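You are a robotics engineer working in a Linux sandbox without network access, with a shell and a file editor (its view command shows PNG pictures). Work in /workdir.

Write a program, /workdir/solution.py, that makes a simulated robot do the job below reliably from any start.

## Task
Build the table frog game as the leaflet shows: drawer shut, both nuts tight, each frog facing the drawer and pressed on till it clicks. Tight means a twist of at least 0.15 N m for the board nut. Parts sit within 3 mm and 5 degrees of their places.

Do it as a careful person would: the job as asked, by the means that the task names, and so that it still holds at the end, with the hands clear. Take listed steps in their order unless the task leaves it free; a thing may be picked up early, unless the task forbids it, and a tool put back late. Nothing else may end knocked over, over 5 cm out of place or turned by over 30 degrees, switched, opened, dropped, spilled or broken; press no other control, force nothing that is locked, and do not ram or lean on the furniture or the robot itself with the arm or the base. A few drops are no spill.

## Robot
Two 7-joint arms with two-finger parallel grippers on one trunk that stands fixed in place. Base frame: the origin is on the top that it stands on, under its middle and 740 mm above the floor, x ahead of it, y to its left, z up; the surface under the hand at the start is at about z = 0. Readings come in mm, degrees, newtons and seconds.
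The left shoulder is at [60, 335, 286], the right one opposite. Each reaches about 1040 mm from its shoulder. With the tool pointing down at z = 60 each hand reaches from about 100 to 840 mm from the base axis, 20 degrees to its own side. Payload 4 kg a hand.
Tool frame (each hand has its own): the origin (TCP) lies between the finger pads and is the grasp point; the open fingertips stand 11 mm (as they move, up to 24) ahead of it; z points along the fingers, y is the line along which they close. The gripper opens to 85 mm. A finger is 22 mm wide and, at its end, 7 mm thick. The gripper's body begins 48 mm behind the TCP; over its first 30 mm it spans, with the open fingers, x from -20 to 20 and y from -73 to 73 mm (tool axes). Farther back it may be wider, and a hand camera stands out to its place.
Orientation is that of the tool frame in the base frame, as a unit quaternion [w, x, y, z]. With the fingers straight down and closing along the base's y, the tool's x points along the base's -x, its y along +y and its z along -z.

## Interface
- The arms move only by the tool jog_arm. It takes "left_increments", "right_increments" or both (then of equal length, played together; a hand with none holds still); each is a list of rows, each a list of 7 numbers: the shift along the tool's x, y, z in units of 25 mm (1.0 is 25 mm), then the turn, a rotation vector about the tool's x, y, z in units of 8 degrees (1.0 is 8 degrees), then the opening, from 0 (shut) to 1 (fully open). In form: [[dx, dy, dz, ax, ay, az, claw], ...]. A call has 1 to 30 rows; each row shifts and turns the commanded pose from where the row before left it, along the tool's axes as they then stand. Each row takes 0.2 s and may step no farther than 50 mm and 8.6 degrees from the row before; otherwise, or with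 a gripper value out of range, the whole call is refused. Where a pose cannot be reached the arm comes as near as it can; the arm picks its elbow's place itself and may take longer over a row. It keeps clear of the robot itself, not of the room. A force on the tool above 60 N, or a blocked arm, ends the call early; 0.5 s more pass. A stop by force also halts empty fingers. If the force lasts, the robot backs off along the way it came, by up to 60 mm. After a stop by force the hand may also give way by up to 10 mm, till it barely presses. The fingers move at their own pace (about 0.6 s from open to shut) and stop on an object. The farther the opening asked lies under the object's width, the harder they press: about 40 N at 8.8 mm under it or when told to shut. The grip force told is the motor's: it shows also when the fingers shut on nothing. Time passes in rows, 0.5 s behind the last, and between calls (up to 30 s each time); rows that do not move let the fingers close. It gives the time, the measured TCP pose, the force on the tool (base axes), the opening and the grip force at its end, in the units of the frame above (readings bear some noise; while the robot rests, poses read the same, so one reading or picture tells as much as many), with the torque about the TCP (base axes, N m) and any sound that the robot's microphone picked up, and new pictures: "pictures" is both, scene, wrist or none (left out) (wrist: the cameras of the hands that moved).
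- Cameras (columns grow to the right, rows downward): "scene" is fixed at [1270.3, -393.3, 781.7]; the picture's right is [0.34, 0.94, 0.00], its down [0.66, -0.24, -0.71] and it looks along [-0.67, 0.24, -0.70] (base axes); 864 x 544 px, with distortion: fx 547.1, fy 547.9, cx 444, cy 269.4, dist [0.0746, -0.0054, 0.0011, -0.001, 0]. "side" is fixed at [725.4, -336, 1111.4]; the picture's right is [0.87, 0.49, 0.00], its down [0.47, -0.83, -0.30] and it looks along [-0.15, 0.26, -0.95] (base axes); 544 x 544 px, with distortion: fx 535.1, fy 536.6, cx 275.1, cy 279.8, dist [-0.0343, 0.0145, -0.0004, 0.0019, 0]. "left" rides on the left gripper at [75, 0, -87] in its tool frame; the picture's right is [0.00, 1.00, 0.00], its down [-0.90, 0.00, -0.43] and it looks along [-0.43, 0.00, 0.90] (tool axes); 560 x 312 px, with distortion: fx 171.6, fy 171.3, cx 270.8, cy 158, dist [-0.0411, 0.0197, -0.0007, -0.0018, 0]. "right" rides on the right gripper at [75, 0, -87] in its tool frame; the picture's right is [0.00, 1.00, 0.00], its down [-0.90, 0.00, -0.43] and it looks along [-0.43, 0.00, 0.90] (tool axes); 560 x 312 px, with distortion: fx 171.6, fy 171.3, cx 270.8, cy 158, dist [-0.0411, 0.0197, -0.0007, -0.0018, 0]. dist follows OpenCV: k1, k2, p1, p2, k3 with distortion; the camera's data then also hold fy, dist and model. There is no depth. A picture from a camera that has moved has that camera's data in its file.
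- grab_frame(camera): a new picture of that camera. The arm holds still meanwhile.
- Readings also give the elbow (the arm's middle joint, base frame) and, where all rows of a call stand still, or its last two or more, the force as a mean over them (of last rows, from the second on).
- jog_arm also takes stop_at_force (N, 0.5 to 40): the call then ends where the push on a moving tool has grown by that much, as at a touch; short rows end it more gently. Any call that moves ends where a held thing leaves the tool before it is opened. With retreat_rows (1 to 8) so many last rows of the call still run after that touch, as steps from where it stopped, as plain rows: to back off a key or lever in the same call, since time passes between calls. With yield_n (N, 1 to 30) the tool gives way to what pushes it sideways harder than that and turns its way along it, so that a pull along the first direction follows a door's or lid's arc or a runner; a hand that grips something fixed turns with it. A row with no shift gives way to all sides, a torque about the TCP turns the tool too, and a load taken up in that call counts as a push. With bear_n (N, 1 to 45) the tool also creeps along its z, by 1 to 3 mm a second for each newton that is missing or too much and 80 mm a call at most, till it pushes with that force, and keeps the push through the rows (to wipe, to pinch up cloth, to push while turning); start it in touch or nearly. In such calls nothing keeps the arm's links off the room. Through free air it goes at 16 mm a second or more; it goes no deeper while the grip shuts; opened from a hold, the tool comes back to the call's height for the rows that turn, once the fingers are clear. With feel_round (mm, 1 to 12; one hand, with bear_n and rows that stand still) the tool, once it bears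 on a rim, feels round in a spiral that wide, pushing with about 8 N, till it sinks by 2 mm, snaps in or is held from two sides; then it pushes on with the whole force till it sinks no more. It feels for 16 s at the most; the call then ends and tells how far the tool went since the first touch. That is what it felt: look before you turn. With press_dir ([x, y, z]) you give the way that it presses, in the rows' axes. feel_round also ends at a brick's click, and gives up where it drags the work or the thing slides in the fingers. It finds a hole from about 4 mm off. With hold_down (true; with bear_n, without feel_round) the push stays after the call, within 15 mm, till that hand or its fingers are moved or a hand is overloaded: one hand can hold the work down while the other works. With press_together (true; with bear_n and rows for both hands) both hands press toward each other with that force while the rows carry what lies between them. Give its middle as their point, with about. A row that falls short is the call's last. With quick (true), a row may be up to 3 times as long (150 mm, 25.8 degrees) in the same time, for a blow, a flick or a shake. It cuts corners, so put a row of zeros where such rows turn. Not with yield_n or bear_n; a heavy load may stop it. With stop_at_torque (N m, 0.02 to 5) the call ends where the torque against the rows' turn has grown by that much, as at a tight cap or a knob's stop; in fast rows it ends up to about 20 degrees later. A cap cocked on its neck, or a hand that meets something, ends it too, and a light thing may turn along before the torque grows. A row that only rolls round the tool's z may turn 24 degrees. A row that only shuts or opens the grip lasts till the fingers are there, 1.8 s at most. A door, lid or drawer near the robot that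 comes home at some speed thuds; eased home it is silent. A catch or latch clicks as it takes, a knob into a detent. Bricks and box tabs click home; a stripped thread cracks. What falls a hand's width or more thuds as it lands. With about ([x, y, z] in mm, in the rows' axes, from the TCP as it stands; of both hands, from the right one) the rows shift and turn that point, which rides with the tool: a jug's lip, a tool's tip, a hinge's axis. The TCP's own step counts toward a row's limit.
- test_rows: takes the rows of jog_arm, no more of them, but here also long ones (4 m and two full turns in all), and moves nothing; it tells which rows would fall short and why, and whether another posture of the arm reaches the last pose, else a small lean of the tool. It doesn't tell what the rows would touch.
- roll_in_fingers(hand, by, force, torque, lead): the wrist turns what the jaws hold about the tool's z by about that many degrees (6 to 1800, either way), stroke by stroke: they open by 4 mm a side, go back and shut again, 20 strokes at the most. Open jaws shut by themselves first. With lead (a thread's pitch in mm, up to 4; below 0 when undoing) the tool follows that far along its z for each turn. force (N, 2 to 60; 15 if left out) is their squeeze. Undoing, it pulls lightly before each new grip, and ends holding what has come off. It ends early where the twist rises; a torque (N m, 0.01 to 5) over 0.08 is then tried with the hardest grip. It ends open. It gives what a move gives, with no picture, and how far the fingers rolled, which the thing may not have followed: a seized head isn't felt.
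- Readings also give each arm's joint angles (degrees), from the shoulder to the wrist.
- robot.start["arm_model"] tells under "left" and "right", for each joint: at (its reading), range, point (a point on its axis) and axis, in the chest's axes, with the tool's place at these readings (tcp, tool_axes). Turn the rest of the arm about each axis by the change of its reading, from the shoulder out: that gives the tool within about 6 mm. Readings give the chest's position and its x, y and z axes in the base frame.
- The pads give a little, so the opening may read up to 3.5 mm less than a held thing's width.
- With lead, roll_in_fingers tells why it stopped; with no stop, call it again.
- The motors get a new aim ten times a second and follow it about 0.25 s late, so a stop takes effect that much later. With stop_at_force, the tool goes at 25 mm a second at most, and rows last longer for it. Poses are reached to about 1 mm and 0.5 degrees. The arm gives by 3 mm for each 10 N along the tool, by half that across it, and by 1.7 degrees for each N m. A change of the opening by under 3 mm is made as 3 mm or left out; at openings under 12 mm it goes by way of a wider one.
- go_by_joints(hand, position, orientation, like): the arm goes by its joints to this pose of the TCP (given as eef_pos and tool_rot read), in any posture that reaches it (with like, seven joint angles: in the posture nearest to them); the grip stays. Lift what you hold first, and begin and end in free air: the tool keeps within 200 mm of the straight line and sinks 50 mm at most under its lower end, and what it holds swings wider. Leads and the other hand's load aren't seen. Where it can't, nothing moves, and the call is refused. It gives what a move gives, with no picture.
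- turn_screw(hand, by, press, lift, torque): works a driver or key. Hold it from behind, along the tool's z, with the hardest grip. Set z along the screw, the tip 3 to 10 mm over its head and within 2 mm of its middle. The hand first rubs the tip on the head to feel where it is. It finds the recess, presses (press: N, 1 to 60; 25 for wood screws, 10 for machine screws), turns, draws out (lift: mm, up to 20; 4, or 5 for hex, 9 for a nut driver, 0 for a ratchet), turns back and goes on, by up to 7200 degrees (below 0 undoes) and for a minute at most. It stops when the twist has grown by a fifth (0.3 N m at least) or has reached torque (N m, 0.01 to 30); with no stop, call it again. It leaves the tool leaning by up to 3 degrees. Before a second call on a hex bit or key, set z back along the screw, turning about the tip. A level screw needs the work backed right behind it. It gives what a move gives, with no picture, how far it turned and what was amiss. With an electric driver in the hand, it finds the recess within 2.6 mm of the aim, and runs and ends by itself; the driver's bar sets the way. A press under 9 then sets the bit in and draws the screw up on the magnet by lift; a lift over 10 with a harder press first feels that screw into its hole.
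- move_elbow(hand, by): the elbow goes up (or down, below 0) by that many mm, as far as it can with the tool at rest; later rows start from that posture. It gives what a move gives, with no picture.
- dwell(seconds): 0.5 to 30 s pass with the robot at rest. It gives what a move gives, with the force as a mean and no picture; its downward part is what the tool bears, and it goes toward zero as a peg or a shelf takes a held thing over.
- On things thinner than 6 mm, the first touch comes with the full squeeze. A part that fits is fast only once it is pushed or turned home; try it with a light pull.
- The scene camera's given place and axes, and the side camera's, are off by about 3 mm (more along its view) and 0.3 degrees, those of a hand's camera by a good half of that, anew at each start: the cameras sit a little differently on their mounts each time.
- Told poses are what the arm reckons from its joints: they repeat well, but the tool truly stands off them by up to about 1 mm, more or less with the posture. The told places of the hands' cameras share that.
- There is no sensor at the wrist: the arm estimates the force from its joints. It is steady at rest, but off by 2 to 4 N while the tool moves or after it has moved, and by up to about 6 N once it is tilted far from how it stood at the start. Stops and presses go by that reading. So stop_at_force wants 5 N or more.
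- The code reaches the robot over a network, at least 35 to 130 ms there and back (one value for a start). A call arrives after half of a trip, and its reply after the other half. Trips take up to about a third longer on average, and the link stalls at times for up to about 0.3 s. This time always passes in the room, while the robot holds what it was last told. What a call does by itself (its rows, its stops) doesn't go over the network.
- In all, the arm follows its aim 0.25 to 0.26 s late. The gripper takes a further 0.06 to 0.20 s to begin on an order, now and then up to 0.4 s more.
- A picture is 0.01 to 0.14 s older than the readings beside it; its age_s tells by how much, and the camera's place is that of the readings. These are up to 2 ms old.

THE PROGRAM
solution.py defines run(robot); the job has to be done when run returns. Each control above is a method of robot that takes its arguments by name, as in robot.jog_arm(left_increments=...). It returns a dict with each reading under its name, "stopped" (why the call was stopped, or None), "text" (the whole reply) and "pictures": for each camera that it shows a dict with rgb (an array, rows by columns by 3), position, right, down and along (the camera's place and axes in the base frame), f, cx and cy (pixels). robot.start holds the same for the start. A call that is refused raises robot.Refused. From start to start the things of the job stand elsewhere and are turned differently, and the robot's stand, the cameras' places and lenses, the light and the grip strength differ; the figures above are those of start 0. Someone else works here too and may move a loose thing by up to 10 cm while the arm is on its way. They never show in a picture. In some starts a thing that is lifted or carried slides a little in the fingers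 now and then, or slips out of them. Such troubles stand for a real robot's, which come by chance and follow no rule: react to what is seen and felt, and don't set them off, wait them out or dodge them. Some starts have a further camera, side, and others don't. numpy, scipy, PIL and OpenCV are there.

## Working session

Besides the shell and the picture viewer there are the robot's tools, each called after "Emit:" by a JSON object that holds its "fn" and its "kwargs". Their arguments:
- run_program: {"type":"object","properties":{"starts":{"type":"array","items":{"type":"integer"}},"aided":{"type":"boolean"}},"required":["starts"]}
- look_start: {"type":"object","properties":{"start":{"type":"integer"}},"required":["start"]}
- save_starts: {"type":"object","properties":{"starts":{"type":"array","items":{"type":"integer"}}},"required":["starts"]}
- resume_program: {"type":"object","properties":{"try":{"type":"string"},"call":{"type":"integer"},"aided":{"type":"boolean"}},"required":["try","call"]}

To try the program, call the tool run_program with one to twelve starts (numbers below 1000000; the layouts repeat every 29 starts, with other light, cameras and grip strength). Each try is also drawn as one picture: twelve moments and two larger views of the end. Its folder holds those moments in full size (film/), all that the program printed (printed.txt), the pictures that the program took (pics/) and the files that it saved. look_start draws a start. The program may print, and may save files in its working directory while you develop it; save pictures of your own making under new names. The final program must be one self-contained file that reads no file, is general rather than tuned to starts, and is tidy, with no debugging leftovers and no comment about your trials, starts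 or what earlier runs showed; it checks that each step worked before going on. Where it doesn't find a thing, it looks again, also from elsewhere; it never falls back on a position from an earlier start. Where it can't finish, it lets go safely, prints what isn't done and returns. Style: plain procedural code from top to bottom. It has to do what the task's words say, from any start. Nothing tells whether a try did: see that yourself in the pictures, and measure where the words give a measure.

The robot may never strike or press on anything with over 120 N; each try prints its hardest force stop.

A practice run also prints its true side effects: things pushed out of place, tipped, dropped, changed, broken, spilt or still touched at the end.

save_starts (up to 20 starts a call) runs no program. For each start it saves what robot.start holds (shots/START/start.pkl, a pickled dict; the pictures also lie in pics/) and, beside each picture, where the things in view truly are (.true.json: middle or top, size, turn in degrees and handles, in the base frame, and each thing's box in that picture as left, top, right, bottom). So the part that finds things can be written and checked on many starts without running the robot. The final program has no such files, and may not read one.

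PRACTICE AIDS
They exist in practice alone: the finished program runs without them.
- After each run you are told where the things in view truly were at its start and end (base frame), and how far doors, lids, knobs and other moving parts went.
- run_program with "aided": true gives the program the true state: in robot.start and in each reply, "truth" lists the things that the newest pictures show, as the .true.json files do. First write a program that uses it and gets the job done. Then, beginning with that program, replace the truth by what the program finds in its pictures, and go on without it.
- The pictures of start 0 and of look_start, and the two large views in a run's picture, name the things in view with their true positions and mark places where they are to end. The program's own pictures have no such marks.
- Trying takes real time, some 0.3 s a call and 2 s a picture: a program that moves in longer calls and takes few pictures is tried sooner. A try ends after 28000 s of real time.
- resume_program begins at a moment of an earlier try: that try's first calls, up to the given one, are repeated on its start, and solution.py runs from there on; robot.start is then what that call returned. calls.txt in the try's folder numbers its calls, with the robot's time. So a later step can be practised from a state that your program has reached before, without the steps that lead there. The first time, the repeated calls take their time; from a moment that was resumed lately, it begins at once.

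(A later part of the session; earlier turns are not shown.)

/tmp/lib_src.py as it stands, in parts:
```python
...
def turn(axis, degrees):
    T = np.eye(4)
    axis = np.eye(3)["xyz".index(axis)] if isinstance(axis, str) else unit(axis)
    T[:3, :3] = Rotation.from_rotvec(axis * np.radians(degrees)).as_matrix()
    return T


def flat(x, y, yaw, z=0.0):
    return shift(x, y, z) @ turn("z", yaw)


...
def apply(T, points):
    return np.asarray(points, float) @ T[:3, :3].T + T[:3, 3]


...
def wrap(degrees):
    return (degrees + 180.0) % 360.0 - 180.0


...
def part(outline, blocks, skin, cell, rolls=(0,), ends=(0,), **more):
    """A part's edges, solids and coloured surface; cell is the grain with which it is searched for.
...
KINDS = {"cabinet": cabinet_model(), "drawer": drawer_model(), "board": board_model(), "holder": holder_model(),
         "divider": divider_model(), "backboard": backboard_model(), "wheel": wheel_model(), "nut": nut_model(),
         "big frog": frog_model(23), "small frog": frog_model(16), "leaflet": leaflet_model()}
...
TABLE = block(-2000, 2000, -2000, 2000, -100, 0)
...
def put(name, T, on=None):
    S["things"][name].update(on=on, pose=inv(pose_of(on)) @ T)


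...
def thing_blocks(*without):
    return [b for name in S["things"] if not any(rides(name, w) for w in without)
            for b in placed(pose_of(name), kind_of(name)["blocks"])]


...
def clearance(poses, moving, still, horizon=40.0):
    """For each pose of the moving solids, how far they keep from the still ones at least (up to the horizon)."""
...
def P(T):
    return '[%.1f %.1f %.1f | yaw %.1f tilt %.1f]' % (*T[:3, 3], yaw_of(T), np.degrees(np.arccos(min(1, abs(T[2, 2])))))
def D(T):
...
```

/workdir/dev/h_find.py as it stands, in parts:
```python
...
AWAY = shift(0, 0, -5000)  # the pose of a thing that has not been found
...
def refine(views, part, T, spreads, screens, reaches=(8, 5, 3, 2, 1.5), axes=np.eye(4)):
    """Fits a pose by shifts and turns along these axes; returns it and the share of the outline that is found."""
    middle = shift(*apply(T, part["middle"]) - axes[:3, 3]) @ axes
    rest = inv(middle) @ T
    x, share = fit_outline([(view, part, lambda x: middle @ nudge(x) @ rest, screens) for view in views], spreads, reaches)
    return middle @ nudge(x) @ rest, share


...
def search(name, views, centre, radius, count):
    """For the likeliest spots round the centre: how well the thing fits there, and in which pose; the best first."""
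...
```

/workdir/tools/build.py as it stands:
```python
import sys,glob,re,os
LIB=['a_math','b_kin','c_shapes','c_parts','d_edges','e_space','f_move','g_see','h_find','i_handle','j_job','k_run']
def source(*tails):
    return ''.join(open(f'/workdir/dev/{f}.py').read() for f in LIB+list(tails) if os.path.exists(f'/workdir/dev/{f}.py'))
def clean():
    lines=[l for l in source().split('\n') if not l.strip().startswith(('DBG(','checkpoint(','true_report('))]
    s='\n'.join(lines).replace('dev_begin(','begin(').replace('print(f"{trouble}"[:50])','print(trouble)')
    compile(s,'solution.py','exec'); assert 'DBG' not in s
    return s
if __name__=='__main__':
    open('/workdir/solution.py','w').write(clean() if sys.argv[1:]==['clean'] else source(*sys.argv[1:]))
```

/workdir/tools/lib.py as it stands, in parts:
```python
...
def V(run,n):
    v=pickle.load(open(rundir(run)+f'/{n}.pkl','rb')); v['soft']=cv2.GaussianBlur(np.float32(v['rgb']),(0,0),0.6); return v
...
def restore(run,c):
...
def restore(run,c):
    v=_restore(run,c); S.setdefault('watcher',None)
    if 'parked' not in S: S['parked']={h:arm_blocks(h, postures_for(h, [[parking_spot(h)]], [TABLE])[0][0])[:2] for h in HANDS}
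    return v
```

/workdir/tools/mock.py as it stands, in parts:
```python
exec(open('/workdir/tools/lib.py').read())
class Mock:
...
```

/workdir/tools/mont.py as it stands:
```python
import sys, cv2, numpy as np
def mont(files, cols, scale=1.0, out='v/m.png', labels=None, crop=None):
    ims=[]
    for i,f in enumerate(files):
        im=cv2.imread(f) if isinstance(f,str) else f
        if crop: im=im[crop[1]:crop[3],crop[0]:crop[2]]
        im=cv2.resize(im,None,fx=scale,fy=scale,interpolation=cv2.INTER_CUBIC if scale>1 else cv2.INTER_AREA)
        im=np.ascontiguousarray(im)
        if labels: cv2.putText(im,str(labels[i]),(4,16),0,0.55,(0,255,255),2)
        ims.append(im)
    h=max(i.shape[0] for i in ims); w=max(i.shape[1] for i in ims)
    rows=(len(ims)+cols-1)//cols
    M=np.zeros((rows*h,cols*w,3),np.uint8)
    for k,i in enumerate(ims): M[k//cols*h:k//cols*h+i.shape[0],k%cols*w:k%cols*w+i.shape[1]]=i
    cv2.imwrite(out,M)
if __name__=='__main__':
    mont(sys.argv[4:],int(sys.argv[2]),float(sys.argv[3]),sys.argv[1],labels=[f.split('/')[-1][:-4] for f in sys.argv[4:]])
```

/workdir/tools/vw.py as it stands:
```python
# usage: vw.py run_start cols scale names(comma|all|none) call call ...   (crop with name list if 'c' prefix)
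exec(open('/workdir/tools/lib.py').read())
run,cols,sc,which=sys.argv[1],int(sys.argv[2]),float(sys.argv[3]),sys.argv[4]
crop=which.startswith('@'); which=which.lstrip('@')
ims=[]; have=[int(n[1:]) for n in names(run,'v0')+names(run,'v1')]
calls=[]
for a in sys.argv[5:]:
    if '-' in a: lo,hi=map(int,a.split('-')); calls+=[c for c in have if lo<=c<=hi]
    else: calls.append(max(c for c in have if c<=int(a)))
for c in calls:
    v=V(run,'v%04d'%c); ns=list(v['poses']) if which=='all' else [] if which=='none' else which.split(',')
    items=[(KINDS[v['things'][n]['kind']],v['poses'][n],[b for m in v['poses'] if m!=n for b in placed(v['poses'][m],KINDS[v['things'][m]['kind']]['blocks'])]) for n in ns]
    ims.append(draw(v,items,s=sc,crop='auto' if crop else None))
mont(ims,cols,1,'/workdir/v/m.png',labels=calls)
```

```bash
cd /workdir; cat tools/lg.sh; grep -n "checkpoint\|TROUBLE\|pick \|best\|far \|near \|held thing" runs/028_start31/log.txt | cut -c1-250 | sed -n '/nut 2/,$p' | tail -70
```

```text
#!/bin/bash
# lg.sh run start from_pattern [nlines]
f=/workdir/runs/$(printf %03d $1)_start$2/log.txt
n=$(grep -n -m1 -- "$3" $f | cut -d: -f1)
sed -n "${n:-1},\$p" $f | head -${4:-60} | cut -c1-${5:-190}
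18: 238.6 c69   far nut 2 0.91 0.61 [66.4 70.2 -0.0 | yaw 0.0 tilt 0.0]
19: 266.8 c78   near nut 2 1.36 0.96 [65.8 70.1 -0.3 | yaw -0.0 tilt 0.0]
20: 266.8 c78 == checkpoint survey cpu 43 pics 28
23: 266.8 c78 pick small frog 1 ('small frog 1', 'left', 74) 38 [404.8 -64.1 17.2 | yaw -165.5 tilt 78.8] [398.4 -80.8 30.5 | yaw -110.7 tilt 33.2]
33: 316.3 c99 pick cabinet ('cabinet', 'left', 5) 21 [473.4 35.0 -0.7 | yaw 179.5 tilt 0.0] [472.9 -28.0 74.4 | yaw 179.5 tilt 0.0]
44: 360.5 c118 pick drawer ('drawer', 'right', 74) 42 [908.3 -101.2 -1.2 | yaw 166.6 tilt 0.0] [858.2 -160.9 34.4 | yaw -13.4 tilt 35.0]
52: 408.4 c139 pick drawer ('drawer', 'right', 63) 54 [411.4 -199.6 -0.9 | yaw 90.2 tilt 0.1] [454.9 -173.6 40.0 | yaw 90.2 tilt 0.1]
101: 494.9 c189 == checkpoint drawer cpu 83 pics 60
103: 494.9 c189 pick divider 1 ('divider 1', 'right', 13) 47 [666.0 -101.6 8.2 | yaw -10.5 tilt 0.1] [666.0 -101.7 46.7 | yaw -10.5 tilt 0.1]
134: 546.0 c219 == checkpoint divider 1 cpu 88 pics 70
136: 546.0 c219 pick divider 2 ('divider 2', 'right', 3) 62 [674.5 -52.4 8.9 | yaw -10.8 tilt 0.0] [674.5 -52.3 47.9 | yaw -10.8 tilt 0.0]
174: 610.1 c258 == checkpoint divider 2 cpu 92 pics 82
176: 610.1 c258 pick board ('board', 'right', 7) 14 [209.2 20.3 -1.2 | yaw 89.0 tilt 0.0] [236.7 19.8 33.6 | yaw 179.0 tilt 0.0]
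192: 651.5 c282 == checkpoint board cpu 94 pics 88
194: 651.5 c282 pick nut 1 ('nut 1', 'left', 64) 49 [65.9 -166.1 -0.2 | yaw 0.0 tilt 0.0] [65.9 -166.1 25.8 | yaw -120.0 tilt 0.0]
216: 879.8 c312 == checkpoint nut 1 cpu 98 pics 95
219: 879.8 c312 pick nut 2 ('nut 2', 'right', 134) 23 [65.8 70.1 -0.3 | yaw -0.0 tilt 0.0] [63.2 74.6 27.8 | yaw 120.0 tilt 20.0]
227: 920.0 c333 pick nut 2 ('nut 2', 'right', 65) 51 [411.8 -200.6 -0.3 | yaw -134.3 tilt 0.0] [411.8 -200.6 25.8 | yaw -74.3 tilt 0.0]
249:1143.9 c362 == checkpoint nut 2 cpu 103 pics 106
251:1143.9 c362 pick small frog 1 ('small frog 1', 'left', 0) 45 [191.2 -155.7 0.2 | yaw 94.9 tilt 0.0] [191.2 -155.7 26.2 | yaw 4.9 tilt 0.0]
255:1164.5 c375     <go_by_joints> {'hand': 'left'} stopped (left hand): the held thing left the tool; the commanded pose is now the measured one
256:1167.9 c375 TROUBLE the small frog 1 slipped out of the fingers
257:1188.8 c383   best small frog 1 [('1.16 0.69', '[222.9 -13.1 17.3 | yaw -64.5 tilt 79.0]'), ('1.11 0.72', '[222.8 -13.1 16.9 | yaw -76.3 tilt 78.9]')] ERR -0.0 -0.2 -0.5 y-5.5 t-1.0
258:1231.0 c394   best small frog 1 [('1.13 0.65', '[222.8 -12.5 17.7 | yaw -62.5 tilt 78.8]'), ('1.13 0.65', '[222.8 -12.5 17.7 | yaw -62.6 tilt 78.8]'), ('1.09 0.69', '[222.7 -12.6 17.5 | yaw 59.7 tilt 78.5]')] ERR -0.1 0.7 -0.2 y-3.5 t-0.8
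261:1231.0 c394 pick small frog 1 ('small frog 1', 'left', 79) 18 [222.8 -12.5 17.7 | yaw -62.5 tilt 78.8] [230.9 -13.7 33.6 | yaw 172.2 tilt 0.9]
270:1269.7 c412 pick small frog 1 ('small frog 1', 'right', 74) 26 [370.0 -203.3 18.0 | yaw -53.0 tilt 78.4] [388.0 -203.2 31.1 | yaw 0.2 tilt 33.6]
279:1310.2 c431 pick small frog 1 ('small frog 1', 'right', 0) 45 [395.8 -195.2 0.2 | yaw 79.1 tilt 0.0] [395.8 -195.2 26.3 | yaw -10.9 tilt 0.0]
310:1399.0 c475 == checkpoint small frog 1 cpu 144 pics 132
313:1399.0 c475 pick small frog 2 ('small frog 2', 'left', 76) 38 [-6.8 -89.0 17.4 | yaw -159.0 tilt 79.0] [-10.5 -103.6 32.0 | yaw -104.0 tilt 23.0]
317:1421.2 c487     <go_by_joints> {'hand': 'left'} stopped (left hand): the held thing left the tool; the commanded pose is now the measured one
318:1423.9 c487 TROUBLE the small frog 2 slipped out of the fingers
319:1445.8 c494   best small frog 2 [('1.13 0.67', '[-6.2 -107.0 17.5 | yaw -132.4 tilt 79.0]'), ('1.12 0.68', '[-6.1 -106.9 17.6 | yaw -132.5 tilt 79.0]'), ('1.05 0.69', '[-6.1 -107.1 16.7 | yaw -138.2 tilt 79.3]')] ERR -0.7 0.6 -0.3 y-3.4 t-1.0
320:1470.2 c500   best small frog 2 [('1.16 0.70', '[-5.8 -106.7 17.6 | yaw -131.8 tilt 78.4]'), ('0.98 0.72', '[-5.9 -106.7 17.3 | yaw -130.1 tilt 78.7]')] ERR -0.4 0.8 -0.4 y-2.8 t-0.4
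323:1470.2 c500 pick small frog 2 ('small frog 2', 'left', 78) 16 [-5.8 -106.7 17.6 | yaw -131.8 tilt 78.4] [-4.2 -114.9 33.5 | yaw -78.4 tilt 0.4]
332:1506.5 c517 pick small frog 2 ('small frog 2', 'left', 76) 30 [211.3 -80.7 18.1 | yaw -127.4 tilt 77.9] [212.9 -96.1 32.4 | yaw -92.7 tilt 24.9]
341:1541.1 c537 pick small frog 2 ('small frog 2', 'right', 0) 50 [428.4 -218.9 -0.1 | yaw -180.0 tilt 0.0] [428.4 -218.9 26.0 | yaw 90.0 tilt 0.0]
372:1638.2 c582 == checkpoint small frog 2 cpu 182 pics 158
375:1638.2 c582 pick big frog ('big frog', 'right', 81) 19 [290.2 -261.1 24.1 | yaw 148.6 tilt 78.5] [286.9 -262.4 37.3 | yaw 22.3 tilt 22.5]
384:1669.1 c601 pick big frog ('big frog', 'left', 74) 31 [370.6 -217.9 23.8 | yaw 80.8 tilt 79.1] [358.6 -206.1 35.7 | yaw 135.3 tilt 32.9]
393:1707.2 c618     <jog_arm> {} stopped in row 5 (left hand): the held thing left the tool; the commanded pose is now the measured one
394:1709.0 c618 TROUBLE the big frog slipped out of the fingers
395:1737.4 c627   best big frog [('0.82 0.45', '[340.9 -241.9 26.8 | yaw 36.7 tilt 80.6]'), ('0.80 0.39', '[341.0 -242.6 25.2 | yaw 169.4 tilt 77.4]')] ERR 0.1 1.0 2.1 y-137.3 t-18.6
396:1762.5 c633   best big frog [('0.72 0.35', '[342.3 -243.4 25.6 | yaw 164.0 tilt 76.5]'), ('0.00 0.72', '[342.4 -244.7 29.5 | yaw 171.3 tilt 62.3]')] ERR 0.7 -0.8 0.5 y-10.0 t-14.5
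397:1790.2 c639   best big frog [('0.81 0.39', '[339.7 -243.3 25.6 | yaw 169.3 tilt 76.2]'), ('0.81 0.40', '[339.8 -243.4 25.6 | yaw 168.8 tilt 76.3]'), ('0.78 0.42', '[341.3 -243.7 29.3 | yaw 150.3 tilt 69.9]')] ERR 0.8 0.6 0.3 y-4.7 t-14.2
398:1832.9 c656   far big frog 0.78 0.49 [341.3 -244.4 23.2 | yaw 34.2 tilt 88.8]
399:1849.4 c660   near big frog 0.66 0.40 [344.1 -242.9 23.1 | yaw 12.7 tilt 85.3]
400:1865.5 c666   best big frog [('1.08 0.67', '[342.3 -244.8 30.3 | yaw 111.9 tilt 63.5]'), ('0.84 0.39', '[339.0 -239.5 25.0 | yaw 174.3 tilt 77.9]')] ERR -0.7 -0.3 -1.2 y-62.1 t-1.5
401:1893.6 c672   best big frog [('0.75 0.35', '[340.8 -243.0 25.5 | yaw 164.3 tilt 76.2]'), ('0.72 0.37', '[337.8 -241.7 27.9 | yaw 129.0 tilt 74.8]')] ERR 0.5 0.3 0.2 y-9.7 t-14.2
402:1915.4 c678   best big frog [('0.89 0.53', '[343.1 -244.6 30.3 | yaw 130.1 tilt 63.6]'), ('0.75 0.35', '[339.7 -240.2 25.2 | yaw 166.6 tilt 77.5]')] ERR 0.9 0.1 -0.9 y-43.9 t-1.6
403:1938.8 c684   best big frog [('0.00 0.54', '[413.3 -44.4 21.4 | yaw 68.4 tilt 81.2]')] ERR! 50.5 198.0 6.7 y-105.6 t-36.8
404:1963.2 c690   best big frog [('0.24 0.36', '[766.5 8.5 61.4 | yaw -65.0 tilt 14.4]'), ('0.21 0.36', '[648.8 24.6 68.5 | yaw 69.6 tilt 18.6]'), ('0.00 0.58', '[479.0 -23.7 30.7 | yaw -166.4 tilt 42.1]')] ERR! 406.0 275.6 69.1 y121.0 t-103.6
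405:2012.1 c707   far big frog 0.79 0.51 [342.4 -243.7 23.3 | yaw 31.9 tilt 88.4]
406:2029.7 c711   near big frog 0.64 0.34 [340.0 -242.7 26.1 | yaw 166.4 tilt 75.7]
407:2073.1 c730   far big frog 0.80 0.49 [347.6 -243.9 23.4 | yaw 7.9 tilt 86.1]
408:2090.0 c734   near big frog 0.66 0.39 [349.2 -236.1 25.1 | yaw -140.6 tilt 77.6]
409:2133.7 c751   far big frog 0.81 0.47 [339.5 -241.4 25.0 | yaw 172.9 tilt 77.9]
410:2148.8 c755   near big frog 0.66 0.39 [343.9 -240.3 23.0 | yaw 6.0 tilt 89.7]
413:2216.2 c772   far big frog 0.78 0.49 [342.8 -243.0 23.5 | yaw 31.8 tilt 88.0]
414:2232.2 c776   near big frog 0.69 0.38 [339.6 -244.6 25.4 | yaw 172.6 tilt 76.9]
415:2232.2 c776   far big frog 0.29 0.23 [946.3 431.0 24.5 | yaw -101.1 tilt 82.5]
416:2250.3 c782   near big frog 0.36 0.28 [882.6 420.8 22.0 | yaw -1.4 tilt 87.7]
```

View /workdir/runs/028_start31/film.png

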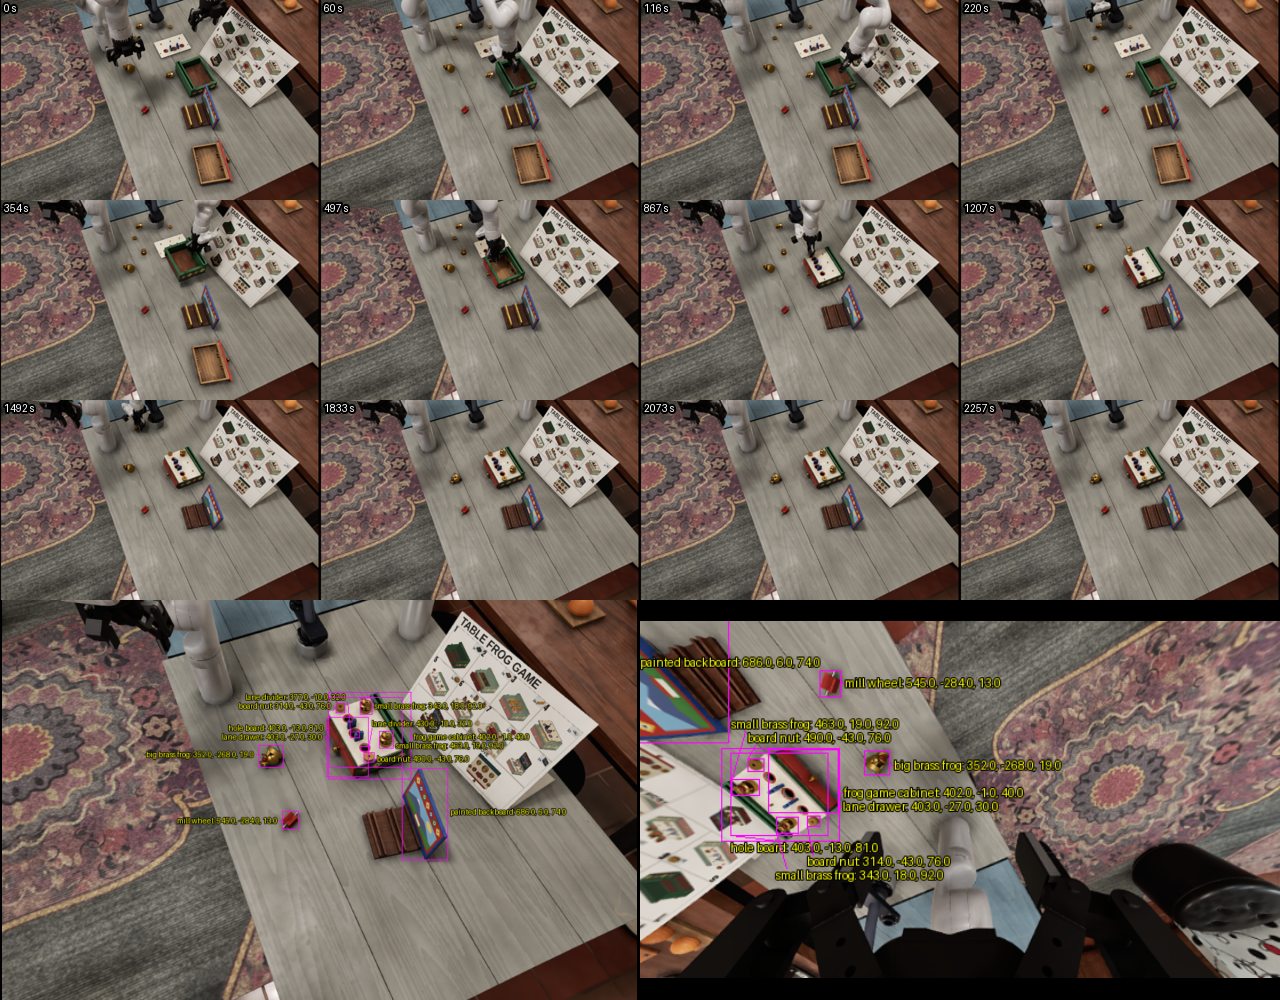

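```bash
cd /workdir && sed -n '251,256p;313,318p;375,394p' runs/028_start31/log.txt | cut -c1-220; grep -n -B8 "slipped" runs/028_start29/log.txt | cut -c1-220; grep -B3 -A3 "TROUBLE" runs/028_start30/log.txt | cut -c1-200;  python3 tools/vw.py 28_31 3 2 none 629 631 633 668 670 672 >/dev/null
```

```text
1143.9 c362 pick small frog 1 ('small frog 1', 'left', 0) 45 [191.2 -155.7 0.2 | yaw 94.9 tilt 0.0] [191.2 -155.7 26.2 | yaw 4.9 tilt 0.0]
1155.4 c367   locate small frog 1 0.59 [0.15 0.10 -0.22 | -0.00 0.01 -0.86] others 0.52 1 ERR 0.3 0.5 -0.5 y-1.0 t0.0
1161.5 c371   grasp [0.09 -0.24 0.01 | 0.02 -0.45 -0.01] opening 32.4 of 32 44.7
1164.5 c374   held small frog 1 0.73 [-0.40 0.02 -0.43 | 0.04 0.03 -1.39] 1 ERR -0.0 0.2 0.9 y0.4 t0.4
1164.5 c375     <go_by_joints> {'hand': 'left'} stopped (left hand): the held thing left the tool; the commanded pose is now the measured one
1167.9 c375 TROUBLE the small frog 1 slipped out of the fingers
1399.0 c475 pick small frog 2 ('small frog 2', 'left', 76) 38 [-6.8 -89.0 17.4 | yaw -159.0 tilt 79.0] [-10.5 -103.6 32.0 | yaw -104.0 tilt 23.0]
1412.2 c479   locate small frog 2 0.71 [1.19 0.85 0.86 | 1.06 -1.81 -0.63] others 0.55 1 ERR -0.6 -0.5 -0.2 y2.6 t0.5
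1418.2 c483   grasp [0.25 0.31 -0.12 | -0.37 0.30 -0.27] opening 31.6 of 32 44.8
1421.2 c486   held small frog 2 0.23 [2.31 -0.41 4.21 | -1.03 -1.20 -2.26] 1 ERR! -21.4 -3.9 61.1 y-135.2 t7.4
1421.2 c487     <go_by_joints> {'hand': 'left'} stopped (left hand): the held thing left the tool; the commanded pose is now the measured one
1423.9 c487 TROUBLE the small frog 2 slipped out of the fingers
1638.2 c582 pick big frog ('big frog', 'right', 81) 19 [290.2 -261.1 24.1 | yaw 148.6 tilt 78.5] [286.9 -262.4 37.3 | yaw 22.3 tilt 22.5]
1650.5 c587   locate big frog 0.79 [-0.14 -0.48 -0.03 | -0.03 0.09 -0.47] others 0.59 1 ERR -0.4 0.4 -0.0 y-1.8 t-1.6
1656.7 c591   grasp [0.05 0.34 -0.08 | 0.04 -0.08 0.07] opening 43.9 of 46 45.3
1659.7 c594   held big frog 0.71 [-0.43 0.14 0.82 | 0.34 0.96 0.80] 1 ERR -0.6 1.2 -0.7 y-0.7 t-0.7
1662.6 c596   held big frog 0.89 [-1.06 0.16 1.56 | 0.08 0.58 0.17] 1 ERR -0.4 1.0 -0.5 y0.6 t-0.9
1666.2 c598   set down big frog [-1.50 0.37 0.22 | 0.28 0.02 0.37] [0.1, -0.4, -2.1]
1669.1 c601   locate big frog 0.75 [-1.38 0.90 -1.09 | 0.33 1.31 -0.08] others 0.61 1 ERR -0.1 0.3 -0.1 y-2.2 t-2.1
1669.1 c601 fetch big frog 28 0 []
1669.1 c601 stopover big frog [407.5 -203.0 11.5 | yaw 92.3 tilt 30.0]
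1669.1 c601 pick big frog ('big frog', 'left', 74) 31 [370.6 -217.9 23.8 | yaw 80.8 tilt 79.1] [358.6 -206.1 35.7 | yaw 135.3 tilt 32.9]
1683.0 c606   locate big frog 0.73 [0.47 0.37 0.86 | 0.72 -0.73 0.66] others 0.47 1 ERR -0.7 0.9 -0.2 y-1.6 t-1.5
1689.2 c610   grasp [-0.01 0.50 -0.22 | 0.04 -0.06 -0.06] opening 43.9 of 46 44.4
1692.3 c613   held big frog 0.79 [-0.28 0.05 0.38 | -0.06 -0.92 -0.03] 1 ERR 0.7 0.1 0.3 y0.1 t0.4
1692.3 c613     REFUSED go_by_joints it found no way there; nothing moved {'position': array([ 409. , -197.4,  101.3]), 'orientation': array([-0.3, -0.6,  0.7, -0.2]), 'like': array([ 41.4,  47. ,   1.3,  89.3, -58.8,  4
1692.3 c613     REFUSED go_by_joints it found no way there; nothing moved {'position': array([ 381. , -244.5,  106.6]), 'orientation': array([0.3, 0.9, 0.1, 0. ]), 'like': array([ 55. ,  42.3,   1.1,  99.3, -79. ,  14.7,
1696.1 c614   off the way [ 62.   39.9   1.2 104.1 -78.4   1.2 -59.7] [ 41.44  47.04   1.31  89.32 -58.78  41.61 109.18]
1696.1 c614     REFUSED go_by_joints it found no way there; nothing moved {'position': array([ 409. , -197.4,  101.3]), 'orientation': array([-0.3, -0.6,  0.7, -0.2]), 'like': array([ 41.4,  47. ,   1.3,  89.3, -58.8,  4
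1707.2 c617   held big frog 0.70 [-0.37 -0.04 0.73 | -0.12 -1.23 -0.03] 1 ERR -0.1 0.8 -1.0 y0.4 t0.1
1707.2 c618     <jog_arm> {} stopped in row 5 (left hand): the held thing left the tool; the commanded pose is now the measured one
1709.0 c618 TROUBLE the big frog slipped out of the fingers
333-1806.0 c470 == checkpoint small frog 2 cpu 137 pics 133
334-1806.0 c470 fetch big frog 26 0 []
335-1806.0 c470 stopover big frog [304.2 118.3 25.1 | yaw -51.2 tilt 77.7]
336-1806.0 c470 pick big frog ('big frog', 'right', 83) 49 [434.1 -211.7 25.0 | yaw 115.5 tilt 78.0] [436.0 -212.3 37.1 | yaw -12.7 tilt 43.0]
337-1821.1 c474   locate big frog 0.87 [0.02 0.53 -0.01 | 0.04 -0.41 0.86] others 0.74 1 ERR! -2.9 -0.6 0.4 y0.8 t-0.6
338-1827.4 c478   grasp [-0.16 -0.11 -0.22 | -0.30 0.05 0.07] opening 44.0 of 46 44.6
339-1830.6 c481   held big frog 0.88 [0.07 0.16 -0.07 | 0.76 0.60 0.87] 1 ERR -2.3 0.6 -0.0 y0.6 t0.1
340-1832.6 c483     <go_by_joints> {'hand': 'right'} heard: thud / stopped (right hand): the held thing left the tool; the commanded pose is now the measured one
341:1834.6 c483 TROUBLE the big frog slipped out of the fingers
1313.3 c439   locate cabinet 0.78 [0.34 0.06 -0.08 | 0.09 0.15 -0.03]  1 ERR -1.0 0.5 -1.1 y-0.0 t0.1
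1313.3 c439   locate board 0.84 [0.07 0.05 0.10 | 0.09 -0.01 -0.00]  1 ERR -0.4 0.5 -1.7 y-0.2 t0.2
1313.3 c439   locate small frog 2 0.54 [-0.25 0.19 0.05 | -1.18 0.33 -1.17] others 0.53 1 ERR! -0.8 0.3 -2.6 y-0.4 t1.1
1313.3 c439 TROUBLE the small frog 2 isn't where it was
1330.6 c445   locate cabinet 0.90 [-1.08 0.31 -1.55 | -0.14 -0.01 0.09]  2 ERR! -1.9 -0.3 -2.6 y0.1 t0.2
1330.6 c445   locate board 0.89 [-0.21 0.02 -0.16 | -0.10 -0.07 0.03]  2 ERR! -1.5 -0.4 -3.4 y-0.1 t0.1
1330.6 c445   locate small frog 2 0.88 [0.53 0.15 1.27 | 0.06 -0.13 -0.76] others 0.62 2 ERR! -1.4 -0.3 -3.2 y0.2 t0.1
--
1406.8 c477   held big frog 0.59 [0.14 0.68 -0.27 | 1.50 -0.41 0.13] 1 ERR! -1.3 0.8 -2.9 y0.2 t0.5
1410.4 c479   set down big frog [-0.89 0.87 -1.15 | 0.08 0.11 -0.34] [-2.4, -3.0, -3.9]
1413.2 c482   locate big frog 0.62 [12.11 -9.71 -0.14 | -0.00 0.00 -13.85] others 0.24 1 ERR! -1.4 0.8 -0.1 y3.0 t0.0
1413.2 c482 TROUBLE the big frog has moved
1413.2 c482 fetch big frog 26 24 ['44', '49', '53']
1413.2 c482 pick big frog ('big frog', 'right', 0) 44 [280.5 76.5 -0.1 | yaw 3.0 tilt 0.0] [280.5 76.5 24.2 | yaw -87.0 tilt 0.0]
1434.7 c488   locate big frog 0.74 [0.05 -2.57 -0.47 | 0.02 0.00 -1.73] others 0.55 1 ERR -1.2 -1.8 -0.6 y1.3 t0.0
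--
1568.9 c553 pick backboard ('backboard', 'left', 1) 30 [692.1 115.2 7.6 | yaw -29.0 tilt 0.1] [662.5 131.7 127.6 | yaw 151.0 tilt 15.0]
1582.2 c557   locate holder 0.56 [1.01 1.59 1.59 | 0.12 -0.00 -0.11]  1 ERR -0.5 -0.7 -0.7 y-0.1 t0.1
1582.2 c557   locate backboard 0.69 [0.32 -1.29 -0.84 | -9.23 -0.03 -0.17]  1 ERR -0.5 -0.4 -2.3 y-0.3 t0.2
1582.2 c557 TROUBLE the backboard lies otherwise than it seemed
1582.2 c557 fetch backboard 11 3 ['33', '41', '47']
1582.2 c557 pick backboard ('backboard', 'left', 0) 33 [693.5 114.7 8.5 | yaw -29.3 tilt 9.2] [676.7 146.1 127.4 | yaw 150.7 tilt 9.2]
1587.4 c560   locate holder 0.79 [-0.92 -0.24 -0.07 | -0.12 0.09 0.03]  1 ERR -1.4 -0.4 -0.8 y-0.1 t0.1
```

View /workdir/v/m.png

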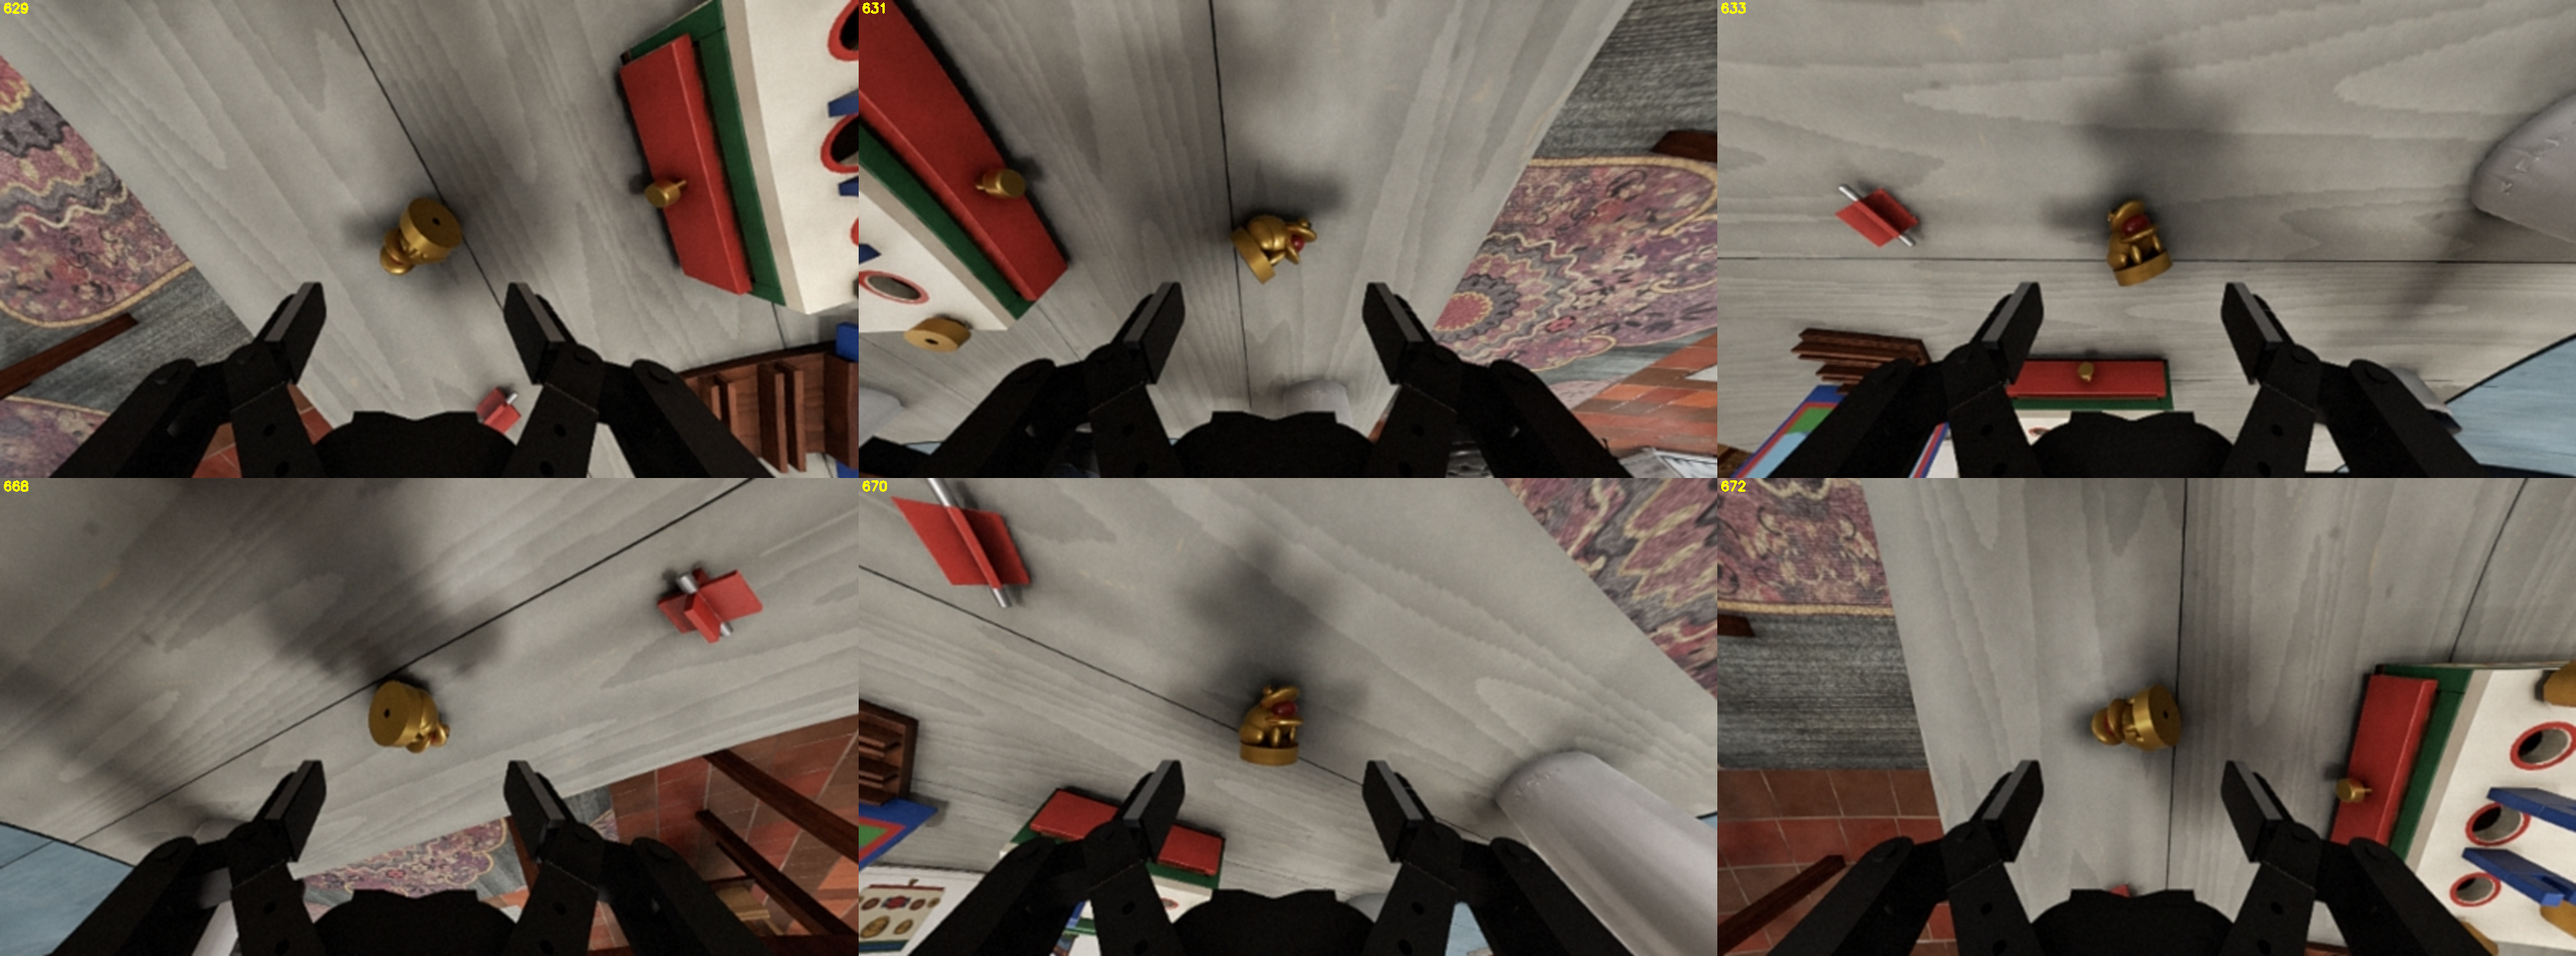

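```bash
cd /workdir && cat > /tmp/f2.py <<'EOF'
exec(open('/workdir/tools/lib.py').read())
restore('28_31',633); name='big frog'; put(name,AWAY); part=KINDS[name]
vs=[V('28_31','v%04d'%k) for k in (629,631,633,668,670,672)]
best=[]
for spun_ in range(0,360,30):
  for yaw in (0,):
    # foot centre (342.4,-244.7,29.5), axis points toward head at (352,-268)
    way=np.degrees(np.arctan2(-268+244.7,352-342.4))
    T=flat(342.4,-244.7,way+90,29.5)@turn('x',117.7)@turn('z',spun_)
    T,s=refine(vs,part,T,[4,4,4,6,6,10],thing_blocks(name),(5,3,2,1.5))
    best.append((s,T))
best.sort(key=lambda b:-b[0])
for s,T in best[:3]:
    up=T[2,:3]; tilt=np.degrees(np.arccos(up[2])); spin_=np.degrees(np.arctan2(up[0],up[1]))
    print('%.2f'%s,P(T),'tilt %.1f spun %.1f'%(tilt,spin_),'lowest skin',apply(T,part['skin'][:,:3])[:,2].min(), 'lowest foot', T[2,3]-23*np.sin(np.radians(tilt))+12*np.cos(np.radians(tilt)), clearance(T,part['blocks'],[TABLE]))
for r in part['rests']:
    up=r[2,:3]; print('%.1f %.1f'%(np.degrees(np.arccos(up[2])),np.degrees(np.arctan2(up[0],up[1]))),'z %.1f'%r[2,3],'lowest skin %.1f'%apply(r,part['skin'][:,:3])[:,2].min(),clearance(r,part['blocks'],[TABLE]))
# all faces of the hull of the model
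from scipy.spatial import ConvexHull
pts=part['skin'][:,:3]
for com in ((0,0,14),(0,0,18),(0,-1,22),(0,-2,26)):
    th,ph=np.meshgrid(np.radians(np.arange(60,181,1.)),np.radians(np.arange(0,360,2.)),indexing='ij')
    ups=np.stack([np.sin(th)*np.sin(ph),np.sin(th)*np.cos(ph),np.cos(th)],-1)
    hull=pts[ConvexHull(pts).vertices]-com
    h=-(ups@hull.T).min(-1)
    loc=(h==ndimage.minimum_filter(h,9,mode=('nearest','wrap')))
    print(com,[(round(np.degrees(th[i,j])),round(wrap(np.degrees(ph[i,j]))),round(h[i,j],1)) for i,j in zip(*np.nonzero(loc)) if i>0 and ph[i,j]<=np.pi])
EOF
python3 /tmp/f2.py | sed 's/np.float64//g'; python3 - <<'EOF'
import pickle,glob,collections
# true tilts of frogs seen in all runs' logs
import re
c=collections.Counter()
for f in glob.glob('/workdir/runs/02[3-8]*/log.txt'):
    for l in open(f):
        m=re.search(r'pick (small|big) frog.*?\) \d+ \[\S+ \S+ (\S+) \| yaw \S+ tilt (\S+)\]',l)
        if m and float(m[3])>20: c[m[1],round(float(m[3])/2)*2,round(float(m[2]))]+=1
print(sorted(c.items()))
EOF
```

```text
0.71 [342.5 -244.7 29.4 | yaw 172.7 tilt 62.4] tilt 117.6 spun -126.1 lowest skin -3.8161529412569806 lowest foot 3.4354717465670355 [-14.11]
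0.65 [342.5 -244.7 29.4 | yaw 37.1 tilt 62.7] tilt 117.3 spun -24.8 lowest skin -12.422891401719426 lowest foot 3.434294435419149 [-18.26]
0.63 [342.5 -244.7 29.3 | yaw -173.5 tilt 62.2] tilt 117.8 spun -144.5 lowest skin -2.874789831894393 lowest foot 3.359032552833093 [-14.86]
0.0 0.0 z 0.0 lowest skin 0.0 [0.]
85.0 0.0 z 22.9 lowest skin -0.7 [-1.98]
91.0 52.0 z 23.2 lowest skin -0.2 [-5.08]
91.0 -52.0 z 23.2 lowest skin -0.2 [-5.08]
97.0 145.0 z 24.3 lowest skin -1.9 [-5.31]
97.0 -145.0 z 24.3 lowest skin -1.9 [-5.31]
93.0 180.0 z 23.6 lowest skin -0.2 [0.07]
102.3 105.0 z 25.1 lowest skin -1.3 [-5.49]
102.3 -105.0 z 25.1 lowest skin -1.3 [-5.49]
(0, 0, 14) [(93, 158, (22.8)), (101, 92, (22.2)), (180, 0, (41.9)), (180, 2, (41.9)), (180, 4, (41.9)), (180, 6, (41.9)), (180, 8, (41.9)), (180, 10, (41.9)), (180, 12, (41.9)), (180, 14, (41.9)), (180, 16, (41.9)), (180, 18, (41.9)), (180, 20, (41.9)), (180, 22, (41.9)), (180, 24, (41.9)), (180, 26, (41.9)), (180, 28, (41.9)), (180, 30, (41.9)), (180, 32, (41.9)), (180, 34, (41.9)), (180, 36, (41.9)), (180, 38, (41.9)), (180, 40, (41.9)), (180, 42, (41.9)), (180, 44, (41.9)), (180, 46, (41.9)), (180, 48, (41.9)), (180, 50, (41.9)), (180, 52, (41.9)), (180, 54, (41.9)), (180, 56, (41.9)), (180, 58, (41.9)), (180, 60, (41.9)), (180, 62, (41.9)), (180, 64, (41.9)), (180, 66, (41.9)), (180, 68, (41.9)), (180, 70, (41.9)), (180, 72, (41.9)), (180, 74, (41.9)), (180, 76, (41.9)), (180, 78, (41.9))]
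(0, 0, 18) [(94, 158, (22.6)), (102, 94, (21.4)), (116, 134, (23.3)), (180, 0, (37.9)), (180, 2, (37.9)), (180, 4, (37.9)), (180, 6, (37.9)), (180, 8, (37.9)), (180, 10, (37.9)), (180, 12, (37.9)), (180, 14, (37.9)), (180, 16, (37.9)), (180, 18, (37.9)), (180, 20, (37.9)), (180, 22, (37.9)), (180, 24, (37.9)), (180, 26, (37.9)), (180, 28, (37.9)), (180, 30, (37.9)), (180, 32, (37.9)), (180, 34, (37.9)), (180, 36, (37.9)), (180, 38, (37.9)), (180, 40, (37.9)), (180, 42, (37.9)), (180, 44, (37.9)), (180, 46, (37.9)), (180, 48, (37.9)), (180, 50, (37.9)), (180, 52, (37.9)), (180, 54, (37.9)), (180, 56, (37.9)), (180, 58, (37.9)), (180, 60, (37.9)), (180, 62, (37.9)), (180, 64, (37.9)), (180, 66, (37.9)), (180, 68, (37.9)), (180, 70, (37.9)), (180, 72, (37.9)), (180, 74, (37.9)), (180, 76, (37.9)), (180, 78, (37.9)), (180, 80, (37.9))]
(0, -1, 22) [(94, 158, (23.2)), (102, 94, (20.6)), (116, 134, (22.1)), (134, -180, (22.8)), (180, 0, (33.9)), (180, 2, (33.9)), (180, 4, (33.9)), (180, 6, (33.9)), (180, 8, (33.9)), (180, 10, (33.9)), (180, 12, (33.9)), (180, 14, (33.9)), (180, 16, (33.9)), (180, 18, (33.9)), (180, 20, (33.9)), (180, 22, (33.9)), (180, 24, (33.9)), (180, 26, (33.9)), (180, 28, (33.9)), (180, 30, (33.9)), (180, 32, (33.9)), (180, 34, (33.9)), (180, 36, (33.9)), (180, 38, (33.9)), (180, 40, (33.9)), (180, 42, (33.9)), (180, 44, (33.9)), (180, 46, (33.9)), (180, 48, (33.9)), (180, 50, (33.9)), (180, 52, (33.9)), (180, 54, (33.9)), (180, 56, (33.9)), (180, 58, (33.9)), (180, 60, (33.9)), (180, 62, (33.9)), (180, 64, (33.9)), (180, 66, (33.9)), (180, 68, (33.9)), (180, 70, (33.9)), (180, 72, (33.9)), (180, 74, (33.9)), (180, 76, (33.9)), (180, 78, (33.9)), (180, 80, (33.9))]
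(0, -2, 26) [(102, 94, (19.9)), (116, 134, (21.0)), (134, -180, (20.7)), (180, 0, (29.9)), (180, 2, (29.9)), (180, 4, (29.9)), (180, 6, (29.9)), (180, 8, (29.9)), (180, 10, (29.9)), (180, 12, (29.9)), (180, 14, (29.9)), (180, 16, (29.9)), (180, 18, (29.9)), (180, 20, (29.9)), (180, 22, (29.9)), (180, 24, (29.9)), (180, 26, (29.9)), (180, 28, (29.9)), (180, 30, (29.9)), (180, 32, (29.9)), (180, 34, (29.9)), (180, 36, (29.9)), (180, 38, (29.9)), (180, 40, (29.9)), (180, 42, (29.9)), (180, 44, (29.9)), (180, 46, (29.9)), (180, 48, (29.9)), (180, 50, (29.9)), (180, 52, (29.9)), (180, 54, (29.9)), (180, 56, (29.9)), (180, 58, (29.9)), (180, 60, (29.9)), (180, 62, (29.9)), (180, 64, (29.9)), (180, 66, (29.9)), (180, 68, (29.9)), (180, 70, (29.9)), (180, 72, (29.9)), (180, 74, (29.9)), (180, 76, (29.9)), (180, 78, (29.9)), (180, 80, (29.9))]
[(('big', 76, 25), 1), (('big', 78, 24), 5), (('big', 78, 25), 10), (('big', 78, 26), 1), (('big', 80, 24), 1), (('small', 78, 17), 5), (('small', 78, 18), 36), (('small', 78, 19), 12), (('small', 80, 17), 2)]
```

```bash
cd /workdir && for d in runs/027_start* runs/028_start*; do echo $d $(stat -c %y $(ls $d/v0*.pkl | head -1) | cut -c12-19) $(stat -c %y $(ls $d/v0*.pkl | tail -1) | cut -c12-19) $(stat -c %y $d/film.png | cut -c12-19) $(grep checkpoint $d/log.txt | tail -1); done; df -h /workdir | tail -1; du -sh runs; nproc; free -g | head -2
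```

```text
runs/027_start16 06:58:40 07:44:54 00:00:00 2011.6 c746 == checkpoint backboard cpu 231 pics 212
runs/027_start17 06:58:41 07:52:47 00:00:00 2297.2 c905 == checkpoint backboard cpu 404 pics 247
runs/027_start18 06:59:04 07:48:16 00:00:00 2307.7 c897 == checkpoint backboard cpu 147 pics 205
runs/027_start19 06:58:44 07:56:44 00:00:00 1796.5 c689 == checkpoint wheel cpu 255 pics 199
runs/027_start20 06:58:42 07:38:32 00:00:00 1792.4 c654 == checkpoint backboard cpu 180 pics 183
runs/027_start21 06:59:12 07:54:50 00:00:00 2495.1 c1004 == checkpoint backboard cpu 290 pics 288
runs/028_start29 21:29:08 22:20:00 00:00:00 2154.7 c624 == checkpoint backboard cpu 179 pics 174
runs/028_start30 21:29:07 22:09:46 00:00:00 1630.3 c589 == checkpoint backboard cpu 156 pics 170
runs/028_start31 21:28:59 22:19:26 00:00:00 1638.2 c582 == checkpoint small frog 2 cpu 182 pics 158
/dev/vda        252G  8.3G   73G  11% /
6.7G	runs
2
               total        used        free      shared  buff/cache   available
Mem:               3           0           3           0           0           3
```

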